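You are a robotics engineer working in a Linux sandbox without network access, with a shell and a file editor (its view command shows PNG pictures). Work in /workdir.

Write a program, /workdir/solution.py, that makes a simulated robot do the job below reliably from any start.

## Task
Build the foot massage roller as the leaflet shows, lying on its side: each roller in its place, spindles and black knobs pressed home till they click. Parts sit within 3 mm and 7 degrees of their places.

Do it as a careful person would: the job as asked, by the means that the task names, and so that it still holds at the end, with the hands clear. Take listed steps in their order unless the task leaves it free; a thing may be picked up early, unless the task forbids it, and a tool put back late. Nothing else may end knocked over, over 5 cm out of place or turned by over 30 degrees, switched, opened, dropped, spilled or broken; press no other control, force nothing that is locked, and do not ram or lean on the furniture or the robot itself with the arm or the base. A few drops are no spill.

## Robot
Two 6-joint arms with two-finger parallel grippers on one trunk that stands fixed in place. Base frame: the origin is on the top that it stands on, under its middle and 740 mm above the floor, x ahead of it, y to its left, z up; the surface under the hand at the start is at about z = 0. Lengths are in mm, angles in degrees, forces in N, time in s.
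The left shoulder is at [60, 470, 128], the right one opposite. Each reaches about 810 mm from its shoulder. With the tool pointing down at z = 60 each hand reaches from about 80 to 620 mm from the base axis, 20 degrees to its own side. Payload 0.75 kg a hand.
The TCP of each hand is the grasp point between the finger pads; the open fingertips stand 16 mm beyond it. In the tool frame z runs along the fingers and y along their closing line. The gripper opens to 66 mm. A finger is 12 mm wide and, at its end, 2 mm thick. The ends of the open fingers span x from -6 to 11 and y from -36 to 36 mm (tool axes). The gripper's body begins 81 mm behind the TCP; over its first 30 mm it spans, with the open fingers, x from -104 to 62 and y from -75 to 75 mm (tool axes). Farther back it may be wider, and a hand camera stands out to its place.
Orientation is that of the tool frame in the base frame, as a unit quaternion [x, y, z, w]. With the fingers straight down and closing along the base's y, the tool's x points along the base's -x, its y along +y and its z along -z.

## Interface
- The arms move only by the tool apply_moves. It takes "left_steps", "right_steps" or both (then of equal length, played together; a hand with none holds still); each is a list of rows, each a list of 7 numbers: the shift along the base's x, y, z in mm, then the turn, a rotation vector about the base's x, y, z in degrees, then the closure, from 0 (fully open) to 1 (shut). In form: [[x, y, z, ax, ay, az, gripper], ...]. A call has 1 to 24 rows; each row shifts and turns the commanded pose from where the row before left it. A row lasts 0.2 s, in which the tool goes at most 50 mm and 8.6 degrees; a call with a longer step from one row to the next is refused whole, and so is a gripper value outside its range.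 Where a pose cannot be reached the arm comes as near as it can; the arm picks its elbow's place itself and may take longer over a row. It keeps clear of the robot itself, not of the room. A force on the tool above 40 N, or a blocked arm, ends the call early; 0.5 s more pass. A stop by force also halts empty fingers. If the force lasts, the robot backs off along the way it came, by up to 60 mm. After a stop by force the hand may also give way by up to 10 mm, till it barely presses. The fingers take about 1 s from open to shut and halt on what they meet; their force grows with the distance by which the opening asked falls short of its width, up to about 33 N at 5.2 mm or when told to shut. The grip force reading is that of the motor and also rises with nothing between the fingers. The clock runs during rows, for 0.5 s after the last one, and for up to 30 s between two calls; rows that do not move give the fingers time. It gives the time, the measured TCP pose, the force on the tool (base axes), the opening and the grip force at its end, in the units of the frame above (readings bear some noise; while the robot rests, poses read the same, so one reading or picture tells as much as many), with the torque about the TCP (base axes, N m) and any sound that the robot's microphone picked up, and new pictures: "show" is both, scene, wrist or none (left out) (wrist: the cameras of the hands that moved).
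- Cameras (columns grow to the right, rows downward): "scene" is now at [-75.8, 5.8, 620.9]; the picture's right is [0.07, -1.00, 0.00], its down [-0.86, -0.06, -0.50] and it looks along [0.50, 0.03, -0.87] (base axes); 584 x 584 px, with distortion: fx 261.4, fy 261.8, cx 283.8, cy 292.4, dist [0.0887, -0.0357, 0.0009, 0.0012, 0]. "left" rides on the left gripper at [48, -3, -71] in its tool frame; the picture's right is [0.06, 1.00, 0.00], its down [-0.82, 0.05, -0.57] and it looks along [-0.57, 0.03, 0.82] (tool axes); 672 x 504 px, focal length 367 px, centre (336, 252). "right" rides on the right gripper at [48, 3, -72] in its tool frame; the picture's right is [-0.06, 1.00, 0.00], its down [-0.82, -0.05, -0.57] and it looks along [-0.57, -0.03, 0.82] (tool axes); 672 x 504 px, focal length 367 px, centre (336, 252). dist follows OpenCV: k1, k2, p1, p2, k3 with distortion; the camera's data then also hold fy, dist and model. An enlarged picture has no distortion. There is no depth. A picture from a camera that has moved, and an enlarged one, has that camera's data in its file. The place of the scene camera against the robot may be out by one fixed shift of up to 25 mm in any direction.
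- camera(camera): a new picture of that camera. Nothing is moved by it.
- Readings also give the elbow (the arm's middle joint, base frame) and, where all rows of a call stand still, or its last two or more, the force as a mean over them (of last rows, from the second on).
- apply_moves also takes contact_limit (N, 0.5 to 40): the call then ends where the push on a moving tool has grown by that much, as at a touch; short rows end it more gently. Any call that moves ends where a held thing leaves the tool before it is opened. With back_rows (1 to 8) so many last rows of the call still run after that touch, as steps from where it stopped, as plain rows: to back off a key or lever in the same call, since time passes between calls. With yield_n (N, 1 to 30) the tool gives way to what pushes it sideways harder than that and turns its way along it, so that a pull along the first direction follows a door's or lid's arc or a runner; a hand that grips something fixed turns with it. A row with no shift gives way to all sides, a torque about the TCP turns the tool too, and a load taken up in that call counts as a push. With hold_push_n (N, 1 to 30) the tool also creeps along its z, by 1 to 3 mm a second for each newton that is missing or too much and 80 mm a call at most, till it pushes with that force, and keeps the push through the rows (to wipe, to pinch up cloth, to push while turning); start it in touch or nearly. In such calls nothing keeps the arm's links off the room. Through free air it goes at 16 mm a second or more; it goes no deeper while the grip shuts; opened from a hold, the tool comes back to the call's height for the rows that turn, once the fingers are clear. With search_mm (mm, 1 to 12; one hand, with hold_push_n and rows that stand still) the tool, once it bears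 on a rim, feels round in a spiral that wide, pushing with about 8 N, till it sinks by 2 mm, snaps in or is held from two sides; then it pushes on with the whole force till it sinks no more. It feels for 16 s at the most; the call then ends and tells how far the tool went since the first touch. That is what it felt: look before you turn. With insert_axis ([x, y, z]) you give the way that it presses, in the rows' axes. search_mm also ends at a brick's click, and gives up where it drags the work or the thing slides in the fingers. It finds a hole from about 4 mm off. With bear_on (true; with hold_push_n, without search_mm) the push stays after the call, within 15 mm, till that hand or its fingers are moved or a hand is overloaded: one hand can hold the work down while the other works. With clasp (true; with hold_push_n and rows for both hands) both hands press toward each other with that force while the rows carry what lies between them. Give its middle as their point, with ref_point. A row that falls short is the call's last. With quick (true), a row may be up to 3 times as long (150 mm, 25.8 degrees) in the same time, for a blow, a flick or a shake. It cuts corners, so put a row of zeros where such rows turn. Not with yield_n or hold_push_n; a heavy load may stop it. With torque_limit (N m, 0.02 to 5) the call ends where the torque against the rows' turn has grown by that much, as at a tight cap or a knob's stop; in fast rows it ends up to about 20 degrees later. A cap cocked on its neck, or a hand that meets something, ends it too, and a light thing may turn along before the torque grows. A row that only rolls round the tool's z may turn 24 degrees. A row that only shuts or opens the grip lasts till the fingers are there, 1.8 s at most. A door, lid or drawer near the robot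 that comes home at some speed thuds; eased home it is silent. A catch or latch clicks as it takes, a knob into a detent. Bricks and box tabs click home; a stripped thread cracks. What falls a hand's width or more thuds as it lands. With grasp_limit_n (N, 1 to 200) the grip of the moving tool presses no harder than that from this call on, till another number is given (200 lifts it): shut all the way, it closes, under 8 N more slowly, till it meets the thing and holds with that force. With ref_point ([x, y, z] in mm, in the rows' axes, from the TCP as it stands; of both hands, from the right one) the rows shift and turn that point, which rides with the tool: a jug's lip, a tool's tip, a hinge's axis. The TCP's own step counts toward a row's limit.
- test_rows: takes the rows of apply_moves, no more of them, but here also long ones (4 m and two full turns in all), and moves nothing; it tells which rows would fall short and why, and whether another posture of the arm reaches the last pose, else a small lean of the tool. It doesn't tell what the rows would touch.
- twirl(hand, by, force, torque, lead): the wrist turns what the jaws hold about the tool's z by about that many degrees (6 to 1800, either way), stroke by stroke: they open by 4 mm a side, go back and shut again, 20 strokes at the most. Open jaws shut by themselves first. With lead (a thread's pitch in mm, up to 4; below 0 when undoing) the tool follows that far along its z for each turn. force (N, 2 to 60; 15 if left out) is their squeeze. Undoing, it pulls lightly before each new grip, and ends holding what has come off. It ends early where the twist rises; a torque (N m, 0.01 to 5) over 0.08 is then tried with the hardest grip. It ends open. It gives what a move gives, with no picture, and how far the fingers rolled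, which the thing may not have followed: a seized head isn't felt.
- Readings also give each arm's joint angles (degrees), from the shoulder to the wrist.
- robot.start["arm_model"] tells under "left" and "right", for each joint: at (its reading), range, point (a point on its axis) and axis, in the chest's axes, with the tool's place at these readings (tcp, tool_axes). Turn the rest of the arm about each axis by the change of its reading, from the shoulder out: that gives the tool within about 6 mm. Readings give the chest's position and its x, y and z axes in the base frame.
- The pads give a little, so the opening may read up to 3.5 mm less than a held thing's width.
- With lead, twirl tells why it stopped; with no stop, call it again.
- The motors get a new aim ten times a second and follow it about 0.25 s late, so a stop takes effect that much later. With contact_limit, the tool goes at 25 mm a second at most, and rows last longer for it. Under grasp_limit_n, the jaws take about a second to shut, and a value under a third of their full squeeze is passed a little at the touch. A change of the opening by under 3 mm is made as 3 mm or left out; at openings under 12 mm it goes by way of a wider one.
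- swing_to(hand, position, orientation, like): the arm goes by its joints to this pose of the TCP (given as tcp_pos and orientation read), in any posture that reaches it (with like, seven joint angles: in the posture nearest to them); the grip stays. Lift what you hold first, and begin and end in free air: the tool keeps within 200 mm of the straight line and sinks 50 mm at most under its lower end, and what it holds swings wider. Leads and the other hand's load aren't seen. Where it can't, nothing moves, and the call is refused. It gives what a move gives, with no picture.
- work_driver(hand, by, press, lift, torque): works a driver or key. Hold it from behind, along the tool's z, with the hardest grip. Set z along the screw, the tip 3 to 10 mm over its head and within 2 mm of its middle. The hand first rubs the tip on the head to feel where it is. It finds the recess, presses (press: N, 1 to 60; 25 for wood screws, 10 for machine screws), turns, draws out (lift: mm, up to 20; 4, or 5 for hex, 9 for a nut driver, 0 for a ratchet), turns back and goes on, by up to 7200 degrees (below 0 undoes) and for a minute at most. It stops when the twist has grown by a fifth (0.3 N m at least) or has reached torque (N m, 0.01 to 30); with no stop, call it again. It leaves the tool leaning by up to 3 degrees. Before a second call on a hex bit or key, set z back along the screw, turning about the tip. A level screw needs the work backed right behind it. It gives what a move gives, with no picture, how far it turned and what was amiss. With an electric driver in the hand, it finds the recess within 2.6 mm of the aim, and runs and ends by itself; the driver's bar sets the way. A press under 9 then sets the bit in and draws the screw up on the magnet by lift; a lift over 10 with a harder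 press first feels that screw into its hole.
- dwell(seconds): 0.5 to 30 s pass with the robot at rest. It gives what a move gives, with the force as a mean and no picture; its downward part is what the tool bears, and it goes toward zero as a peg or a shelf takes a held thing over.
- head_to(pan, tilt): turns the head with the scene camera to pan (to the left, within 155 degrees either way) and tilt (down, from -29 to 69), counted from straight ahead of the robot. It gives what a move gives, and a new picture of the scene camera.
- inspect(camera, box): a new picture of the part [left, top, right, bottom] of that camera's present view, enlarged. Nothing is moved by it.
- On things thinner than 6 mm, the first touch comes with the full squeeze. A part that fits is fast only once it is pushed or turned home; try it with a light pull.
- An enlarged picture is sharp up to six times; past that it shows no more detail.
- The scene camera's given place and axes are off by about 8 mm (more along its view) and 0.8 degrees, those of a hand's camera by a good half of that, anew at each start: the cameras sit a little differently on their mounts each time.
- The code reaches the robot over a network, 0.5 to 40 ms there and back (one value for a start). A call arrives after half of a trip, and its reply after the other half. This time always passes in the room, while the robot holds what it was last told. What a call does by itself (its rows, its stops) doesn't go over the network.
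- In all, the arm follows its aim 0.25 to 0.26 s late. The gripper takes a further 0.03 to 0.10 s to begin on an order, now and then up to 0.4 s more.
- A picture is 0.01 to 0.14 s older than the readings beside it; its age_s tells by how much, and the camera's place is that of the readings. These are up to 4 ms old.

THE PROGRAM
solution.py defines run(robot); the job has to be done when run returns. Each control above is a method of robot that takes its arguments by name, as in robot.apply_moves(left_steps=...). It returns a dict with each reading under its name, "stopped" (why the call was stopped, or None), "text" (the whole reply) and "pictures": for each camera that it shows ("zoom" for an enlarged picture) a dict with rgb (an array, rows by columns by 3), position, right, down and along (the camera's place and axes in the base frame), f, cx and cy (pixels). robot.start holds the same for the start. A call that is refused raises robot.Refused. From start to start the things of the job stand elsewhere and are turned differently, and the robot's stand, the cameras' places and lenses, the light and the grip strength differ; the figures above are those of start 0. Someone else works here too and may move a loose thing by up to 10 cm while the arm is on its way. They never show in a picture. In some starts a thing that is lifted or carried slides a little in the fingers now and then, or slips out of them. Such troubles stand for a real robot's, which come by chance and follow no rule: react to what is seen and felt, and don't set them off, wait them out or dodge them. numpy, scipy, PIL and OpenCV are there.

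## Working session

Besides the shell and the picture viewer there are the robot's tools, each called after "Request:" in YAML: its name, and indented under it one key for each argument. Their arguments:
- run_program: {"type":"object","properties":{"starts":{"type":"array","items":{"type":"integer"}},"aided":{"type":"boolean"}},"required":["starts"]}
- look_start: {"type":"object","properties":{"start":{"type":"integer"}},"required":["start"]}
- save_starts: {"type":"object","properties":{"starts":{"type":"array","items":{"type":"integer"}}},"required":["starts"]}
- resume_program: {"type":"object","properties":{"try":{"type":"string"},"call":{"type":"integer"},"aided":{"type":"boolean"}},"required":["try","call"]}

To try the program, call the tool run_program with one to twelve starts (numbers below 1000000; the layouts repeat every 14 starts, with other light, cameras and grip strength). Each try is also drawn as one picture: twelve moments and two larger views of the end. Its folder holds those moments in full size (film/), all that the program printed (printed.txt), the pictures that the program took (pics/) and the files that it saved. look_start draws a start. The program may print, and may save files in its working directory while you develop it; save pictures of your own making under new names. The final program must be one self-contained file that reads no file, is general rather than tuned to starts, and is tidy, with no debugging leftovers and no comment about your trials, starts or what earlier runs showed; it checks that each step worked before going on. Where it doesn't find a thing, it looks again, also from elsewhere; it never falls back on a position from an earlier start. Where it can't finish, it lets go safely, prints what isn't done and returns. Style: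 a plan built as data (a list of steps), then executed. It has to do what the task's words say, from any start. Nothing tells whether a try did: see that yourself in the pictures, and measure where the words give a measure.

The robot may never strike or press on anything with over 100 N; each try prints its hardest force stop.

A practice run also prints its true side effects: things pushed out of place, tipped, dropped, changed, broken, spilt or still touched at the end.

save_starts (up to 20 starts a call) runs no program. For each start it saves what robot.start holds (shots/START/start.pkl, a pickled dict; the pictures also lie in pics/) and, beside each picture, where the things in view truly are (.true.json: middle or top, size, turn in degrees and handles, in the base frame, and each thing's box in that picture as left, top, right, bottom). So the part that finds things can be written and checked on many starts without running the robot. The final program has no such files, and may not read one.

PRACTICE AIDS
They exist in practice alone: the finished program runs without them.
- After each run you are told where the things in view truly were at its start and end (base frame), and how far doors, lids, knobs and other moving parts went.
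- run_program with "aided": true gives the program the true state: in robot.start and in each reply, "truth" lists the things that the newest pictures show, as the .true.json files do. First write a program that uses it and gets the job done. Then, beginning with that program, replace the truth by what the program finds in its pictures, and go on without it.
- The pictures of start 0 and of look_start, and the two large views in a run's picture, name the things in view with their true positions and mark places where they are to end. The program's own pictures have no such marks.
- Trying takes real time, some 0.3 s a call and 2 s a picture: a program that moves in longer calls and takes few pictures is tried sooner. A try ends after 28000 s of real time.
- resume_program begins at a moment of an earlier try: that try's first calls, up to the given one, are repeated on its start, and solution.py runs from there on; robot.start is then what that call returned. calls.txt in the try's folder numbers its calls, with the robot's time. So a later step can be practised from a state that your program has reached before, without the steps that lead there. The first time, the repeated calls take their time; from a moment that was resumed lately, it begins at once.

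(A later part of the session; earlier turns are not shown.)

```bash
cd /workdir/dev; cat src/80_handling.py src/90_job.py
```

```text
# ---------------------------------------------------------------- taking, seating and pressing

GOOD_FIT = 0.55
TOUCH = 26  # N, the push at which a way that should be free is given up


def spot(arm, thing, others):
    """Where the hand's camera sees a thing that should be about where it was."""
    lean = 1.5 if thing.kind == "spindle" and thing.upright else 0.4
    yaw = 2 if isinstance(thing.shape, Board) else 0.1 if abs(thing.pose[2, 2]) > 0.9 else 5
    fit = track(arm.look(), thing, np.diag(sigmas([3, 3, 1.2], [lean, lean, yaw])), others, 2)
    return fit.thing if fit.merit > GOOD_FIT else None


def take(arm, terrain, leg, others):
    """Takes a part up, if the hand's camera finds it where it should be."""
    thing, grip = leg.thing, GRIPS[leg.thing.kind]
    arm.grip(grip.opening)
    travel(arm, terrain, thing.pose @ leg.grasp @ shift(z=-STAND_OFF))
    for back in (32, 3):
        thing = spot(arm, thing, others)
        if thing is None or np.linalg.norm(thing.middle - leg.thing.middle) > 12:
            raise Gone(leg.thing)
        goal = thing.pose @ leg.grasp
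        arm.line(goal @ shift(z=-back), 12, contact_limit=TOUCH)
        arm.settle(goal @ shift(z=-back), sigmas(2, 1.5))
    arm.settle(goal, sigmas(0.8, 1))
    if np.any(abs(arm.miss(goal)) > sigmas(3, 3)):
        raise Setback(f"the fingers do not get round the {thing.kind}")
    arm.grip(0)
    if not 0.65 * grip.width < arm.gap < grip.width + 4:
        raise Setback(f"the fingers missed the {thing.kind}")
    arm.load = thing.at(inverse(leg.hold))


def measure_load(arm, view):
    """Finds how the part sits in the fingers."""
    hand, load = arm.hand, arm.load.at(arm.hand @ arm.load.pose)
    give = np.kron(np.eye(2), hand[:3, :3]) @ np.diag(sigmas([3, 1, 3], [1, 4, 1]))
    spread = about(give, carry(hand, [0, 0, -5]), load.middle)
    fit = track(view, load, spread, (), 3)
    if fit.merit < 0.7:
        fit = max(fit, track(view, search(view, load, 3 * spread, (), 3000), spread, (), 3), key=lambda fit: fit.merit)
    if fit.merit < GOOD_FIT:
        raise Setback(f"the {load.kind} is not to be made out in the fingers")
    arm.load = fit.thing.at(inverse(hand) @ fit.thing.pose)
    return fit.thing


def measure_host(view, host, others):
    """Where the hand's camera sees the thing that is worked on."""
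    fit = track(view, host, np.diag(sigmas([2.5, 2.5, 1.2], [0.3, 0.3, 0.8])), others, 2)
    if fit.merit < GOOD_FIT - 0.05 or np.linalg.norm(fit.thing.middle - host.middle) > 12:
        raise Setback(f"the {host.kind} is not where it was")
    return fit.thing


def viewpoint(arm, terrain, hand, host, marks):
    """A pose near that one from which the hand's camera sees the marks past the fingers and their load."""
    lens, skin = arm.lens(), moving_skin(arm.gap, arm.load)
    targets = np.vstack([mark + [0, 0, 1] + ring(8, 0, 5)[0] for mark in marks])

    def cost(offset):
        pose = shift(*offset) @ hand
        if arm.leeway(pose) < -1 or terrain.overlap(carry(pose, skin), 12) > -6:
            return np.inf
        lens.pose = pose @ arm.camera_on_hand
        solids = host.solids + (arm.load.at(pose @ arm.load.pose).solids if arm.load else [])
        seen = lens.shows(targets) & ~rays_blocked(lens.eye, targets, solids)
        return np.linalg.norm(offset) / 150 - seen.mean()

    return shift(*min(grid(span(-48, 48, 12), span(-48, 48, 12), [0, 25]), key=cost)) @ hand


def aligned(hand, load, pose):
    """The pose nearest to the hand's in which its load is in that pose."""
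    if isinstance(load.shape, Board):
        return pose @ inverse(load.pose)
    axes = inverse(pose) @ hand @ load.pose
    if axes[2, 2] < 0:
        pose = pose @ shift(z=load.shape.height) @ turn("y", 180)
        axes = inverse(pose) @ hand @ load.pose
    return pose @ turn("z", np.arctan2(axes[1, 0] - axes[0, 1], axes[0, 0] + axes[1, 1]) / DEG) @ inverse(load.pose)


def enter(arm, goal, entry):
    """Feeds the load into or onto its guide, anew where it lands on the rim; tells whether it went."""
    tip, mouth = arm.load.pose[:3, 3], shift(z=entry) @ goal
    tolerance = sigmas([0.45, 0.45, 0.9], [0.7, 0.7, 0.3 if isinstance(arm.load.shape, Board) else 4])

    def depth():
        return arm.miss(mouth, tip)[2]

    arm.line(shift(z=10) @ mouth)
    for _ in range(4):
        arc = arm.shoulder_arc(tip)
        arm.settle(shift(*2 * arc / arc[2]) @ mouth, tolerance, tip)
        for _ in range(2):
            if depth() < 1:
                arm.dip(tip, 5.5 - depth())
        for _ in range(3):
            if 0.6 < depth() < 3.5:
                arm.nudge(shift(z=-7) @ mouth, tip, tolerance, free=False)
        if depth() >= 3.5:
            return True
        for _ in range(3):
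            if depth() > -1:
                arm.dip(tip, -3.5)
    return False


def lower(arm, goal):
    """Lowers the load straight down to the goal."""
    tip = arm.load.pose[:3, 3]
    while (left := -arm.miss(goal, tip)[2]) > 8:
        arm.line(shift(z=max(left - 35, 3)) @ goal, 8, contact_limit=TOUCH)
        if -arm.miss(goal, tip)[2] > left - 2:
            raise Setback(f"the {arm.load.kind} is stuck on its way down")
    arm.settle(goal, sigmas(1, 1.5), tip, 3)


def release(arm):
    arm.relax()
    arm.load, width = None, GRIPS[arm.load.kind].width
    arm.grip(width + PLAY)
    arm.line(shift(z=20) @ arm.hand, 7)


def put(arm, terrain, seat, others):
    """Seats the load and lets go of it."""
    host = seat.host
    for _ in range(5):
        cost, hand, slide = way_to_put(arm, terrain, arm.load, seat)
        if np.isinf(cost):
            raise Setback(f"the {arm.load.kind} cannot be seated as it is held")
        above = shift(z=seat.entry + 16) @ hand
        mouths = carry(shift(z=seat.entry) @ seat.pose, arm.load.shape.marks * [1, 1, 0])
        travel(arm, terrain, viewpoint(arm, terrain, above, host, mouths) if host else shift(z=10) @ above)
        view = arm.look()
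        load = measure_load(arm, view)
        if host:
            seat = seat._replace(host=measure_host(view, host, others + [load]))
        goal = aligned(hand, arm.load, seat.pose)
        if np.any(abs(twist_between(hand, goal)[3:]) > 5 * DEG):
            continue
        if host:
            if not enter(arm, goal, seat.entry):
                arm.line(above)
                continue
            mouth = carry(inverse(seat.pose), measure_load(arm, arm.look()).pose[:3, 3])
            if np.linalg.norm(mouth[:2]) > 3.5 or mouth[2] > seat.entry - 1.5:
                arm.line(shift(z=12) @ above)
                continue
        lower(arm, shift(z=slide) @ aligned(hand, arm.load, seat.pose))
        release(arm)
        return
    raise Setback(f"the {arm.load.kind} does not go into its place")


def way_to_press(arm, terrain, top):
    """The cost of pressing on that point with the lowest edge of the shut fingers, the hand's pose, and the edge."""
    options = list(itertools.product(range(0, 360, 10), (0, 8, 16, 24, 32, 40, 48)))
    edges = np.array([[4.8 * (tilt > 0), 0, 0] for _, tilt in options])
    hands = np.array([shift(*top) @ pointing(*option) @ shift(*-edge) for option, edge in zip(options, edges)])
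    cost, k = cheapest(awkwardness(arm, hands, 40) + 0.3 * (edges[:, 0] > 0),
                       lambda k: tightness(terrain, room_for(arm, shift(z=4) @ hands[k], 0)))
    return cost, hands[k], edges[k]


def press(arms, terrain, assembly, others):
    """Presses the assembly's newest piece down till it clicks."""
    shape, place = assembly.pieces[-1]
    top = carry(assembly.pose @ place, [0, 0, shape.height])
    (cost, hand, edge), arm = min(((way_to_press(arm, terrain, top), arm) for arm in arms), key=lambda way: way[0][0])
    if np.isinf(cost):
        raise Setback("no hand can get there to press")
    arm.grip(0)
    travel(arm, terrain, viewpoint(arm, terrain, shift(z=25) @ hand, assembly, [top]))
    seen = measure_host(arm.look(), assembly, others)
    hand = shift(*(carry(seen.pose @ place, [0, 0, shape.height]) - top)) @ hand
    tolerance = sigmas([0.5, 0.5, 1], [1.5, 1.5, 5])
    arm.line(shift(z=10) @ hand)
    arm.settle(shift(z=3) @ hand, tolerance, edge)
    arm.nudge(shift(z=-1) @ hand, edge, tolerance)
    arm.bear_down(edge)
    arm.line(shift(z=20) @ hand)


# ---------------------------------------------------------------- the bench

class Bench:
    """The robot and what it knows of the table."""

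    def __init__(self, robot, stock):
        self.arms = [Arm(robot, side) for side in ("left", "right")]
        for arm in self.arms:
            park(arm, Terrain([], 150))
        self.scene = SceneCamera(robot)
        self.wanted = Counter(stock + LARGE_THINGS[::2])
        self.things, self.leaflet, self.corners = [], None, None
        self.calibrated, self.room_made, self.pressed = False, False, set()
        self.doubt = 0

    @property
    def assembly(self):
        return one_of(self.things, "dark cheek")

    def others(self, *things):
        return [other for other in self.things if not any(other is thing for thing in things)]

    def terrain(self, things, *skins):
        return Terrain([self.leaflet, *skins] + [thing.skin for thing in things])

    def survey(self):
        """Takes the hands out of the way and finds everything."""
        for arm in self.arms if self.things else []:
            park(arm, self.terrain(self.things))
        view = self.scene.overview()
        table, self.corners, self.leaflet = open_table(view)
        self.things = find_things(view, table, self.things, self.wanted)
        if not self.assembly:
            raise Setback("the dark cheek is not to be seen")
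        return view

    def calibrate(self):
        view = self.survey()
        calibration = Calibration(self.arms, self.scene, self.things)
        calibration.add(view, self.things)
        calibration.run(self.leaflet)
        self.things, self.calibrated = calibration.things, True

    def leg_for(self, things, goal, later=None, clear=()):
        """The next leg that brings one of the things toward the goal.

        With later, the assembly as it will stand, the thing is only set aside. The skins in clear are kept free.
        """
        choices = Choices(self.arms, things[0].kind, self.doubt)

        def best(scenery):
            options = [(np.inf, None)]
            for thing in things if later is None else []:
                options.append(choices.direct(self.terrain(scenery(thing)), thing, goal))
            for thing in things if min(cost for cost, _ in options) > RELAY_COST + 2 else []:
                others, future = scenery(thing), [later.skin] if later else []
                spots = free_spots(thing.kind, one_of(others, "rack"), self.terrain(others, *clear), self.corners)
                options.append(choices.by_relay(self.terrain(others), thing, goal, spots, self.terrain(others, *future)))
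            return min(options, key=lambda option: option[0])[1]

        return best(self.others) or self.leg_to_unblock(best(self.fixtures), clear)

    def fixtures(self, moved):
        return [thing for thing in self.others(moved) if thing.kind not in SMALL_PARTS or thing.kind == "spindle"]

    def leg_to_unblock(self, leg, clear):
        """A leg that takes a small part out of the way of that one."""
        if leg is None or len(clear) > 1:
            raise Setback("no way is found to move the part")
        load, start, end = hands_of(leg, self.terrain(self.fixtures(leg.thing)))
        room = np.vstack([room_to_take(leg.arm, leg.thing, start, leg.hold), room_to_put(leg.arm, load, end, leg.seat)])
        small = self.others(leg.thing, *self.fixtures(leg.thing))
        blocker = max(small, key=lambda thing: Terrain([thing.skin], -99).overlap(room, 8), default=None)
        if blocker is None:
            raise Setback("no way is found to move the part")
        return self.leg_aside(blocker, self.assembly, (*clear, room[room[:, 2] < 60] + [0, 0, 20]))

    def leg_aside(self, thing, later, clear=()):
        return self.leg_for([thing], Seat(None, shift(z=170) @ later.pose, 0), later, clear)

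    def move(self, leg):
        arm, thing = leg.arm, leg.thing
        others = self.others(thing)
        terrain = self.terrain(others)
        try:
            take(arm, self.terrain(others), leg, others)
        except Gone:
            self.things = others
            raise
        self.things = others
        put(arm, terrain, leg.seat, self.others(leg.seat.host))
        if leg.seat.host and leg.seat.host.kind == "dark cheek":
            self.wanted[thing.kind] -= 1
            self.assembly.pieces = self.assembly.pieces + [(thing.shape, leg.seat.place)]
        else:
            self.things.append(thing.at(leg.seat.pose))

    def let_go(self):
        """Sets down whatever a hand still holds."""
        for arm in self.arms:
            if arm.load and arm.gap > 0.5 * GRIPS[arm.load.kind].width:
                kind, terrain = arm.load.kind, self.terrain(self.things)
                spots = free_spots(kind, one_of(self.things, "rack"), terrain, self.corners, 60)
                seat = min(spots, key=lambda seat: way_to_put(arm, terrain, arm.load, seat)[0])
                put(arm, terrain, seat, self.others(seat.host))
                self.things.append(Thing(kind, seat.pose))
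            arm.load = None
            if arm.gap < FULL_GAP - 5 and arm.closure == 1:
                arm.grip(arm.gap + PLAY)


# ---------------------------------------------------------------- the steps

class Calibrate:
    name = "finding the parts"

    def done(self, bench):
        return bench.calibrated

    def attempt(self, bench):
        bench.calibrate()


class MakeRoom:
    """Lays the dark cheek where the hands can work on it, and moves the parts that it would shut in."""
    name = "laying out the parts"

    def done(self, bench):
        return bench.room_made

    def attempt(self, bench):
        leg = self.leg_to_site(bench) or self.leg_to_open_place(bench)
        if leg:
            bench.move(leg)
        bench.room_made = not leg

    def leg_to_site(self, bench):
        cheek = bench.assembly
        if all(any(arm.leeway(shift(x, y, 60) @ pointing(90 * arm.inward, 25)) > 0 and arm.leeway(shift(x, y, 60) @ pointing(180, 12)) > 0 for arm in bench.arms)
               for x, y, _ in carry(cheek.pose, cheek.shape.marks)):
            return None
        fixed, small = bench.terrain(bench.fixtures(cheek)), bench.others(cheek, *bench.fixtures(cheek))

        def cost(site):
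            footprint = carry(site, cheek.shape.skin[::23]) * [1, 1, 0]
            in_the_way = sum(np.linalg.norm(footprint - thing.middle * [1, 1, 0], axis=1).min() < 34 for thing in small)
            return 3 * in_the_way + np.linalg.norm(site[:2, 3] - [240, 0]) / 25 + 99 * (fixed.overlap(footprint, 16) > 1)

        sites = [shift(x, y) @ turn("z", np.sign(cheek.pose[1, 0]) * 90 + yaw)
                 for x, y, yaw in grid(span(205, 305, 10), span(-60, 60, 20), (-12, 0, 12))]
        goal = Seat(None, min(sites, key=cost), 0)
        return bench.leg_for([cheek], goal, clear=(cheek.at(goal.pose).skin,))

    def leg_to_open_place(self, bench):
        cheek = bench.assembly
        built = Thing(cheek.kind, cheek.pose, cheek.pieces + [(SHAPES[step.kind], step.place) for step in MOUNTS[:-5]])
        for thing in bench.others(cheek):
            if thing.kind in GRIPS and thing.kind != "spindle":
                choices = Choices(bench.arms, thing.kind)
                now, then = (choices.taking(bench.terrain([stage]), thing.pose).min() for stage in (cheek, built))
                if then > min(now + 2.5, RELAY_COST):
                    return bench.leg_aside(thing, built)
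        return None


class Mount:
    """Brings a part to its place on the dark cheek; entry is how far above that place it meets its guide."""

    def __init__(self, kind, name, place, entry):
        self.kind, self.name, self.place, self.entry = kind, name, place, entry

    def done(self, bench):
        return len(bench.assembly.pieces) > MOUNTS.index(self) + 1

    def attempt(self, bench):
        things = [thing for thing in bench.things if thing.kind == self.kind]
        if not things:
            raise Setback(f"no {self.kind} is to be seen")
        bench.move(bench.leg_for(things, Seat(bench.assembly, self.place, self.entry)))


class Press:
    """Presses the part that was just mounted down by its travel, till it clicks."""

    def __init__(self, mount, travel):
        self.mount, self.name, self.home = mount, f"pressing home {mount.name}", shift(z=-travel) @ mount.place

    def done(self, bench):
        return self.mount in bench.pressed

    def attempt(self, bench):
        assembly = bench.assembly
        press(bench.arms, bench.terrain(bench.things), assembly, bench.others(assembly))
        bench.pressed.add(self.mount)
        assembly.pieces = assembly.pieces[:-1] + [(SHAPES[self.mount.kind], self.home)]


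# The rollers on each spindle, from the dark cheek up, as the leaflet shows them.
STACKS = [["ball", "ribbed", "ball"], ["ribbed", "studded", "ribbed"], ["spool", "spool"], ["studded", "ball", "studded"]]
SPINDLE_TOP, SNAP_TRAVEL = 148, 1.5


def build_plan():
    plan, floor = [Calibrate(), MakeRoom()], SHAPES["dark cheek"].height
    for number, (x, y) in enumerate(HOLES, 1):
        foot = SPINDLE_TOP - SHAPES["spindle"].height + SNAP_TRAVEL
        plan.append(Mount("spindle", f"spindle {number}", shift(x, y, foot), floor - foot))
        plan.append(Press(plan[-1], SNAP_TRAVEL))
    for layer, (number, (x, y)) in itertools.product(range(3), enumerate(HOLES, 1)):
        stack = [f"{look} roller" for look in STACKS[number - 1]]
        if layer < len(stack):
            z = floor + sum(SHAPES[kind].height for kind in stack[:layer])
            plan.append(Mount(stack[layer], f"the {stack[layer]} of layer {layer + 1} on spindle {number}",
                              shift(x, y, z), SPINDLE_TOP - z))
    z = floor + sum(SHAPES[f"{look} roller"].height for look in STACKS[0])
    plan.append(Mount("pale cheek", "the pale cheek", shift(z=z), SPINDLE_TOP - z))
    z += SHAPES["pale cheek"].height + SNAP_TRAVEL
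    for number, (x, y) in enumerate(HOLES, 1):
        plan.append(Mount("knob", f"knob {number}", shift(x, y, z), SPINDLE_TOP - z))
        plan.append(Press(plan[-1], SNAP_TRAVEL))
    return plan


PLAN = build_plan()
MOUNTS = [step for step in PLAN if isinstance(step, Mount)]
MOST_SETBACKS, MOST_ATTEMPTS = 6, 14  # at one step


def carry_out(bench):
    setbacks, attempts = Counter(), Counter()
    while step := next((step for step in PLAN if not step.done(bench)), None):
        if setbacks[step] == MOST_SETBACKS or attempts[step] == MOST_ATTEMPTS:
            break
        attempts[step] += 1
        bench.doubt = setbacks[step]
        try:
            step.attempt(bench)
        except Setback as setback:
            print(f"{step.name}: {setback}")
            setbacks[step] += 1
            bench.let_go()
        bench.survey()
    left = [step.name for step in PLAN if not step.done(bench)]
    print("Not done: " + "; ".join(left) if left else "The foot massage roller is built.")


def run(robot):
    carry_out(Bench(robot, [step.kind for step in MOUNTS]))
```

```bash
cd /workdir/dev; cat mk.py exp/trace.py build.py ana.py t15.py sub.py; ls ../runs | tail -20; ls ../runs/002_start5/pics | head
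```

```text
"""mk.py [stop=<text>] [resume=<run>:<call>]"""
import sys,subprocess,pickle,base64
o=dict(a.split('=',1) for a in sys.argv[1:]);x=''
if 'stop' in o: x+=f"STOP=lambda step,b:{o['stop']!r} in step.name\n"
if 'setbacks' in o: x+=f"STOP=lambda step,b:b.doubt>={o['setbacks']}"+(f" or {o['stop']!r} in step.name" if 'stop' in o else '')+"\n"
if 'resume' in o:
    r,n=o['resume'].split(':');S=[s for s in pickle.load(open(f'/workdir/runs/{r}/log.pkl','rb'))['states'] if s['n']==int(n)][0]
    x+=f"RESUME={base64.b64encode(pickle.dumps(S))!r}\n"
if 'patch' in o: x+=open(o['patch']).read()
open('/workdir/dev/exp/opt.py','w').write(x)
subprocess.run(['python3','build.py','exp/trace.py','exp/opt.py'],cwd='/workdir/dev')


import pickle,time,base64,traceback,sys
np.set_printoptions(precision=1,suppress=True,linewidth=220)
_G=globals();NAME={id(v):k for k,v in SHAPES.items()}
def plain(t): return t and (t.kind,t.pose,[(NAME[id(s)],p) for s,p in t.pieces])
def unplain(p): return p and Thing(p[0],p[1],[(SHAPES[k],q) for k,q in p[2]])
class Tap:
    def __init__(s,robot,n=0):
        s.r,s.n,s.t,s.start,s.Refused,s.calls,s.last=robot,n,0,robot.start,robot.Refused,[],robot.start
    def __getattr__(s,name):
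        def f(**k):
            r=getattr(s.r,name)(**k);s.n+=1;s.t=r.get('time_s',s.t)
            s.calls.append((s.n,name,k,{a:b for a,b in r.items() if a not in('pictures',)}))
            if r.get('heard') or r.get('stopped'): log('   !',r.get('heard'),r.get('stopped'))
            return r
        return f
def log(*a):
    print(f"{TAP.n:4d} {TAP.t:5.0f}",*a,file=OUT,flush=True)
FITS=[]
def _wrap(name,before=None,after=None,owner=None):
    f=getattr(owner,name) if owner else _G[name]
    def g(*a,**k):
        if before: before(*a,**k)
        r=f(*a,**k)
        if after: after(r,*a,**k)
        return r
    if owner: setattr(owner,name,g)
    else: _G[name]=g
def tw(a,b):
    d=twist_between(a.pose@shift(*a.shape.middle),b.pose@shift(*b.shape.middle));return f"{d[:3]}{d[3:]/DEG}"
_track=track
def track(view,thing,spread,others=(),searches=1):
    r=_track(view,thing,spread,others,searches);who=sys._getframe(1).f_code.co_name
    if who in('spot','measure_load','measure_host','check_piece'):
        log(f"    {who} {thing.kind} e{r.edges:.2f} c{r.colour:.2f} s{r.share:.2f} d{tw(thing,r.thing)}")
        FITS.append(dict(n=TAP.n,who=who,pose=view.pose,f=view.focal,centre=view.centre,hidden=np.packbits(view.hidden>0),thing=plain(thing),fit=plain(r.thing),spread=spread,others=[plain(o) for o in others],score=r[1:]))
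    return r
def _leg(b,leg):
    H=leg.thing.pose@leg.grasp
    log(f"  move {leg.thing.kind} {leg.thing.middle}{'' if leg.thing.upright else ' LYING'} {leg.arm.side} tilt{np.arctan2(-leg.hold[2,0],-leg.hold[2,2])/DEG:.0f} J{leg.arm.solve(H)/DEG} -> {leg.seat.host and leg.seat.host.kind} {leg.seat.pose[:3,3]}")
_wrap('move',_leg,owner=Bench)
_wrap('take',after=lambda r,arm,*a:log(f"   took gap {arm.gap}"))
_wrap('enter',after=lambda r,arm,goal,entry:log(f"   enter {r} miss{arm.miss(shift(z=entry)@goal,arm.load.pose[:3,3])/sigmas(1,1)} F{arm.push}"))
_wrap('lower',after=lambda r,arm,goal:log(f"   lowered miss{arm.miss(goal,arm.load.pose[:3,3])/sigmas(1,1)} F{arm.push} J{arm.angles/DEG}"))
_wrap('settle',after=lambda r,arm,goal,tol,point=(0,0,0),tries=14:log(f"     settled{arm.miss(goal,point)/sigmas(1,1)} F{arm.push}"),owner=Arm)
_wrap('dip',after=lambda r,arm,p,d:log(f"     dip {d:.1f} {carry(arm.hand,p)} F{arm.push}"),owner=Arm)
_wrap('nudge',after=lambda r,arm,g,p,t,free=True:free or log(f"     wiggle {carry(arm.hand,p)} F{arm.push}"),owner=Arm)
_wrap('bear_down',before=lambda arm,*a,**k:log(f"   bear_down {arm.side} {arm.hand[:3,3]} J{arm.angles/DEG} F{arm.push}"),owner=Arm)
def _state(b):
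    nop=lambda p:{k:(v if k!='rgb' else v.shape) for k,v in p.items()}
    return dict(arms=[{**{k:v for k,v in a.__dict__.items() if k not in('robot','picture','load')},'picture':nop(a.picture),'load':plain(a.load)} for a in b.arms],
      scene=dict(error=b.scene.error,given=b.scene.given,whole=nop(b.scene.whole)),things=[plain(t) for t in b.things],
      rest={k:v for k,v in b.__dict__.items() if k not in('arms','scene','things','leaflet','pressed')},pressed=[MOUNTS.index(m) for m in b.pressed],n=TAP.n)
def _restore(S,robot):
    b=Bench.__new__(Bench);b.arms=[];pic=lambda p:{**p,'rgb':np.zeros(p['rgb'],np.uint8)}
    for d in S['arms']:
        a=Arm.__new__(Arm);a.__dict__.update(d);a.robot=robot;a.picture=pic(d['picture']);a.load=unplain(d['load']);b.arms.append(a)
    b.scene=SceneCamera.__new__(SceneCamera);b.scene.__dict__.update(S['scene']);b.scene.whole=pic(S['scene']['whole']);b.scene.robot=robot
    b.__dict__.update(S['rest']);b.things=[unplain(p) for p in S['things']];b.pressed={MOUNTS[i] for i in S['pressed']};b.leaflet=np.zeros((0,3))
    return b
STATES=[];STOP=None;RESUME=None
class Halt(Exception): pass
def _attempt(step,b):
    STATES.append(_state(b));log(f"STEP {step.name} (cpu {time.process_time():.0f})")
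    if STOP and STOP(step,b): raise Halt()
for C in {type(s) for s in PLAN}: _wrap('attempt',_attempt,owner=C)
def _surveyed(r,b):
    have=Counter(t.kind for t in b.things);log(f"  survey {len(b.things)} missing {dict(b.wanted-have)} lying {[t.kind for t in b.things if not t.upright]} cheek {b.assembly.pose[:3,3]}")
_wrap('survey',after=_surveyed,owner=Bench)
_init=Setback.__init__
def _sb(s,*a):
    Exception.__init__(s,*a);log('  SETBACK',*a)
Setback.__init__=_sb
_run=run
def run(robot):
    global TAP,OUT
    OUT=open('trace.txt','w');S=RESUME and pickle.loads(base64.b64decode(RESUME));TAP=Tap(robot,S['n'] if S else 0)
    try:
        if S:
            b=_restore(S,TAP);b.survey();carry_out(b)
        else: _run(TAP)
    except Halt: print('halted')
    except Exception: print(traceback.format_exc());log(traceback.format_exc())
    finally: pickle.dump(dict(calls=TAP.calls,fits=FITS,states=STATES),open('log.pkl','wb'))
import glob,sys
src=''.join(open(f).read() for f in sorted(glob.glob('/workdir/dev/src/*.py'))).rstrip('\n')+'\n'
open('/workdir/dev/sol.py','w').write(src)
if len(sys.argv)>1:
    extra=''.join(open(f).read() for f in sys.argv[1:] if f!='final')
    open('/workdir/solution.py','w').write(src+extra)
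print(src.count('\n'),'lines')
from dbg import *
import re
def unplain(p): return p and Thing(p[0],p[1],[(SHAPES[k],q) for k,q in p[2]])
class Run:
    def __init__(s,name):
        s.dir=glob.glob(f'/workdir/runs/{name}*')[0] if not name.startswith('/') else name
        d=pickle.load(open(s.dir+'/log.pkl','rb'));s.calls={c[0]:c for c in d['calls']};s.fits=d['fits'];s.states=d['states']
        s.pics=sorted(glob.glob(s.dir+'/pics/*.png'),key=lambda f:int(f.split('/')[-1].split('_')[0]))
        s.piccalls=[c[0] for c in d['calls'] if c[1] in('camera','inspect','head_to')]
    def rd(s,n):
        while 'left_elbow' not in s.calls[n][3]: n-=1
        return s.calls[n][3]
    def arm(s,side,n=1e9):
        S=[x for x in s.states if x['n']<=n][-1];d=[a for a in S['arms'] if a['side']==side][0]
        a=Arm.__new__(Arm);a.__dict__.update(d);a.picture={**d['picture'],'rgb':np.zeros(d['picture']['rgb'],np.uint8)};return a
    def pic(s,n):
        P=s.pics[len(s.pics)-len(s.piccalls):];return cv2.imread(P[s.piccalls.index(n)])[...,::-1]
    def view(s,f):
        rgb=s.pic(f['n']);v=View(dict(rgb=rgb,f=f['f'],cx=f['centre'][0]+.5,cy=f['centre'][1]+.5),f['pose'])
        v.hidden=np.unpackbits(f['hidden'])[:rgb.shape[0]*rgb.shape[1]].reshape(rgb.shape[:2]);return v
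    def show(s,ns,cols=2,scale=1,crop=None,out='/workdir/dev/m1.png'):
        ims=[]
        for n in ns:
            F=[f for f in s.fits if f['n']==n];v=s.view(F[0]);best={}
            for f in F:
                if f['who'] not in best or sum(f['score'][:2])>sum(best[f['who']]['score'][:2]): best[f['who']]=f
            T=[unplain(f['fit']) for f in best.values()];im=draw(v,T,scale)
            if crop:
                c=(v.project(carry(T[0].pose,[[0,0,0]]))[0]*scale).astype(int);h=crop*scale;c=np.clip(c,h,np.array(im.shape[1::-1])-h);im=im[c[1]-h:c[1]+h,c[0]-h:c[0]+h].copy()
            cv2.putText(im,str(n),(5,15),0,0.5,(255,255,255));ims.append(im)
        mont(ims,cols,out)
    def path(s,side,a,b,point=None):
        A=s.arm(side,a);last=None
        if point is None:
            f=[f for f in s.fits if f['n']<=a and f['who']=='measure_load'][-1]
            point=carry(inverse(A.hand_at(A.angles_read(s.rd(f['n'])))),f['fit'][1][:3,3])
        for n in range(a,b+1):
            r=s.rd(n);q=A.angles_read(r);H=A.hand_at(q)
            rows=np.array(s.calls[n][2].get(side+'_steps',[[0]*7]))
            print(n,s.calls[n][1][:5],carry(H,point).round(1),'dq',(0 if last is None else (q-last)/DEG),'F',r[side+'_ft_force'],'cmd',rows[:,:6].sum(0).round(1),r.get('heard') or '');last=q
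if __name__=='__main__':
    R=Run(sys.argv[1]);R.show([int(x) for x in sys.argv[2:]])
def joints(R,side):
    """per call: aim, angle, torque"""
    A=R.arm(side);A.errors=np.zeros(21);out=[];C=None
    for n in sorted(R.calls):
        c=R.calls[n];r=c[3]
        if 'left_elbow' not in r: continue
        q=A.angles_read(r);T=A.chain(q)[0]
        if C is None or r.get('stopped'): C=T.copy()
        else:
            for row in c[2].get(side+'_steps',[]):
                C=frame(Rotation.from_rotvec(np.array(row[3:6])*DEG).as_matrix()@C[:3,:3],C[:3,3]+row[:3])
        if side+'_steps' not in c[2]: continue
        J=A.rates(q,T[:3,3]);tau=J.T@np.r_[r[side+'_ft_force'],np.array(r[side+'_moment'])*1000]/1000
        out.append((n,A.solve(C@FINGERTIP)/DEG,q/DEG,tau))
    return out
from t12 import *
import sol
class FB(Bench):
    def __init__(s,n):
        st,s.things,s.leaflet,s.corners=load(n);s.arms=[Linkage(x,st) for x in('left','right')];s.calibrated=True;s.room_made=False;s.pressed=set();s.doubt=0;s.out=[]
    def survey(s): pass
    def let_go(s): pass
    def move(s,leg):
        th=leg.thing;terr=s.terrain(s.others(th));c1=way_to_take(leg.arm,terr,th,leg.hold)[0];c2,h,sl=way_to_put(leg.arm,terr,th.at(inverse(leg.hold)),leg.seat)
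        sk=abs(twist_between(leg.hold,leg.grasp)[5]/DEG) if 'cheek' in th.kind else 0
        d=f"{th.kind[:4]}:{desc(leg)}"+(f"s{sk:.0f}" if sk>1 else '')+f"/{c1+c2:.0f}"+(f"v{sl:.0f}" if sl>45 else '')
        s.things=s.others(th)
        if leg.seat.host and leg.seat.host.kind=='dark cheek':
            s.assembly.pieces=s.assembly.pieces+[(th.shape,leg.seat.place)]
            if c1+c2>3 or sl>45 or 'pale' in d: s.out.append(d)
        else: s.things.append(th.at(leg.seat.pose));s.out.append(f"[{d}>{leg.seat.pose[0,3]:.0f},{leg.seat.pose[1,3]:.0f}]")
def fp(arms,terrain,A,o):
    sh,pl=A.pieces[-1];top=carry(A.pose@pl,[0,0,sh.height]);c,h,e=min((way_to_press(a,terrain,top) for a in arms),key=lambda w:w[0])
    if c>1.5:B.out.append(f"press{np.arccos(-h[2,2])/DEG:.0f}/{c:.1f}")
sol.press=fp
for n in map(int,sys.argv[1:]):
    t0=time.time();B=FB(n);carry_out(B);print(n,f"{time.time()-t0:.0f}s",' '.join(B.out),flush=True)
def sub(f,a,b):
    s=open('/workdir/dev/src/'+f).read();assert s.count(a)==1,(f,a,s.count(a));open('/workdir/dev/src/'+f,'w').write(s.replace(a,b))
def between(f,a,b,new):
    s=open('/workdir/dev/src/'+f).read();i=s.index(a);j=s.index(b,i) if b else len(s);open('/workdir/dev/src/'+f,'w').write(s[:i]+new+s[j:])
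026_start11
026_start12
026_start13
026_start18
026_start5
026_start6
026_start7
026_start8
026_start9
027_start0
027_start1
027_start2
028_start5
029_start5
030_start5
031_start5
032_start5
033_start5
034_start5
035_start5
000_left.json
000_left.png
000_right.json
000_right.png
000_scene.json
000_scene.png
001_scene.json
001_scene.png
002_zoom.json
002_zoom.png
```

```bash
cd /workdir; ls runs/002_start5/pics; ls runs/010_start14/pics | head; cd dev; cat dbg.py t12.py mont.py
```

```text
000_left.json
000_left.png
000_right.json
000_right.png
000_scene.json
000_scene.png
001_scene.json
001_scene.png
002_zoom.json
002_zoom.png
003_zoom.json
003_zoom.png
004_zoom.json
004_zoom.png
005_zoom.json
005_zoom.png
006_zoom.json
006_zoom.png
000_left.json
000_left.png
000_right.json
000_right.png
000_scene.json
000_scene.png
003_scene.json
003_scene.png
004_zoom.json
004_zoom.png
import sys; sys.path.insert(0,'/workdir/dev')
import pickle,glob,time
from sol import *
from mont import mont
np.set_printoptions(precision=2,suppress=True,linewidth=200)
COLS=dict(mat=(40,60,110),green=(0,220,0),red=(255,0,0),dark=(150,70,160),pale=(255,230,60),black=(0,255,255),white=(255,255,255))
def classes(v):
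    im=sum(v.masks[k][...,None]*np.array(c) for k,c in COLS.items())
    return np.clip(im*np.where(v.hidden[...,None],0.5,1),0,255).astype(np.uint8)
def draw(v,things,scale=1,others=(),gamma=0.8):
    im=(255*np.clip(v.image/255,0,1)**gamma).astype(np.uint8)
    im[v.hidden>0]=im[v.hidden>0]*0.7+np.array([40,0,40])
    im=cv2.resize(im,None,fx=scale,fy=scale,interpolation=cv2.INTER_CUBIC)
    for t in things:
        o=outline_of(t,v,[x for x in list(things)+list(others) if x is not t])
        for u,r in zip(v.project(o.points),o.rim):
            x,y=np.round((u+.5)*scale-.5).astype(int)
            if 0<=x<im.shape[1] and 0<=y<im.shape[0]: im[y,x]=(0,255,0) if r else (0,255,255)
    return im

def spy(mod):
    f=mod.fit_edges;mod.LOG=[]
    def g(*a):
        r=f(*a);mod.LOG.append(r);return r
    mod.fit_edges=g
def best_of(mod,T):
    return ' '.join(f"{t.kind[:4]}:{r.edges:.2f}/{r.colour:.2f}" for t in T for r in mod.LOG if r.thing is t)
import json
def truth(layout):
    T={}
    for f in glob.glob(f'/workdir/shots/{layout%14}/pics/*.true.json'):
        for t in json.load(open(f))['things']:
            k={'wooden spindle':'spindle','end knob':'knob'}.get(t['name'],t['name']);c=t['centre']
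            P=shift(c[0],c[1],t['foot_top_z'][0])@turn('z',t['yaw'])
            if 'cheek' in k: P=P@shift(0,3.5,0)
            if k in SHAPES: T[tuple(c)]=Thing(k,P)
    return list(T.values())
from dbg import *
L=pickle.load(open('layouts.pkl','rb'))
COLS_=[["ball roller","ribbed roller","ball roller"],["ribbed roller","studded roller","ribbed roller"],["spool roller"]*2,["studded roller","ball roller","studded roller"]]
steps=[("spindle",shift(*HOLES[c],5.5),10.5) for c in range(4)]
for layer in range(3):
    for c,col in enumerate(COLS_):
        if layer<len(col):
            z=16+layer*SHAPES[col[0]].height;steps.append((col[layer],shift(*HOLES[c],z),148-z))
steps+=[("pale cheek",shift(z=124),24)]+[("knob",shift(*HOLES[c],138),10) for c in range(4)]
def desc(leg):
    H=leg.thing.pose@leg.hold;t=np.arctan2(-leg.hold[2,0]*0-leg.hold[2,0],-leg.hold[2,2])/DEG
    return f"{leg.arm.side[0]}{t:.0f}"
def load(n):
    st,T,leaf,corners=L[n];T=[Thing(*x) for x in T];tr=truth(n);A=[];B=[]
    for t in T:
        c=[x for x in tr if x.kind==t.kind and np.linalg.norm(x.middle-t.middle)<35]
        if c and t.kind!='spindle': A.append(t.middle[:2]);B.append(min(c,key=lambda x:np.linalg.norm(x.middle-t.middle)).middle[:2])
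    M=np.linalg.lstsq(np.c_[A,np.ones(len(A))],np.array(B),rcond=None)[0];ang=np.arctan2(M[0,1]-M[1,0],M[0,0]+M[1,1])/DEG
    d=lambda p:np.r_[np.r_[p[:2],1]@M-p[:2],0]
    T=[t.at(shift(*d(t.middle))@t.pose@turn('z',ang*t.upright)) for t in T]
    return st,T,leaf+d(leaf[0]),corners
for n in map(int,sys.argv[1:] if __name__=='__main__' else []):
    st,T,leaf,corners=load(n);arms=[Linkage(s,st) for s in('left','right')];t0=time.time();out=[]
    A=T[0];full=Thing(A.kind,A.pose,A.pieces+[(SHAPES[k],p) for k,p,_ in steps[:15]])
    def terr(without,A): return Terrain([leaf,A.skin]+[t.skin for t in T[1:] if t is not without])
    for th in list(T[1:]):
        if th.kind in('rack','spindle'): continue
        C=Choices(arms,th.kind);now=C.taking(terr(th,A),th.pose).min();then=C.taking(terr(th,full),th.pose).min()
        if then>now+2:
            k,p,e=[s for s in steps if s[0]==th.kind][-1];B=Thing(A.kind,A.pose,A.pieces+[(SHAPES[k],p) for k,p,_ in steps[:[i for i,s in enumerate(steps) if s[0]==th.kind][-1]]])
            c,leg=C.by_relay(terr(th,A),th,Seat(B,p,e),free_spots(th.kind,T,terr(th,A),corners),terr(th,B))
            out.append(f"CLEAR {th.kind[:4]} {now:.1f}/{then:.1f} {c:.1f} {leg and desc(leg)} {leg and leg.seat.pose[:2,3].round()};")
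            if leg: T[T.index(th)]=th.at(leg.seat.pose)
    for k,p,e in steps:
        C=Choices(arms,k);goal=Seat(A,p,e)
        for hop in range(3):
            opts=[(*C.direct(terr(th,A),th,goal),th) for th in T if th.kind==k]
            c,leg,th=min(opts,key=lambda o:o[0])
            if c>RELAY_COST+3:
                opts+=[(*C.by_relay(terr(th,A),th,goal,free_spots(k,T,terr(th,A),corners),terr(th,A)),th) for th in T if th.kind==k]
                c,leg,th=min(opts,key=lambda o:o[0])
            if leg is None: out.append(f"{k[:4]}:FAIL{th.middle[:2].round()}");T.remove(th);break
            if leg.seat is goal:
                h=way_to_put(leg.arm,terr(th,A),k,goal,leg.hold)[1];sl=(h@inverse(leg.hold))[2,3]-goal.pose[2,3]
                out.append(f"{k[:4]}:{desc(leg)}/{c:.1f}"+(f"v{sl:.0f}" if sl>1 else ''));T.remove(th);break
            out.append(f"RELAY({desc(leg)}/{c:.1f})");T[T.index(th)]=th.at(leg.seat.pose)
        A=Thing(A.kind,A.pose,A.pieces+[(SHAPES[k],p)])
    print(n,f"{time.time()-t0:.0f}s",' '.join(out),flush=True)
import sys
from PIL import Image
import numpy as np
def mont(fs,cols,out='/workdir/dev/m1.png',scale=1.0):
    ims=[Image.open(f).convert('RGB') if isinstance(f,str) else Image.fromarray(np.ascontiguousarray(f)) for f in fs]
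    ims=[i.resize((int(i.width*scale),int(i.height*scale)),Image.LANCZOS) for i in ims]
    w=max(i.width for i in ims);h=max(i.height for i in ims)
    rows=(len(ims)+cols-1)//cols
    M=Image.new('RGB',(w*cols,h*rows))
    for k,i in enumerate(ims): M.paste(i,((k%cols)*w,(k//cols)*h))
    M.save(out)
if __name__=='__main__':
    mont(sys.argv[3:],int(sys.argv[1]),scale=float(sys.argv[2]))
```

View /workdir/runs/002_start5/pics/002_zoom.png

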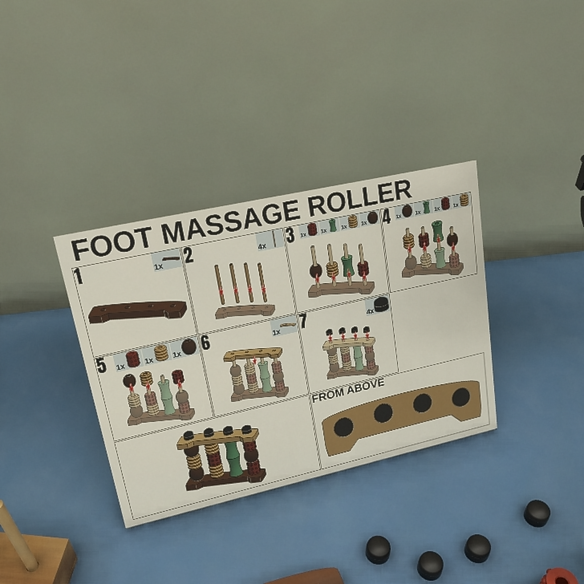

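```bash
cd /workdir/dev; python3 mont.py 2 1 ../runs/002_start5/pics/00[3-6]_zoom.png
```

```text
(no output)
```

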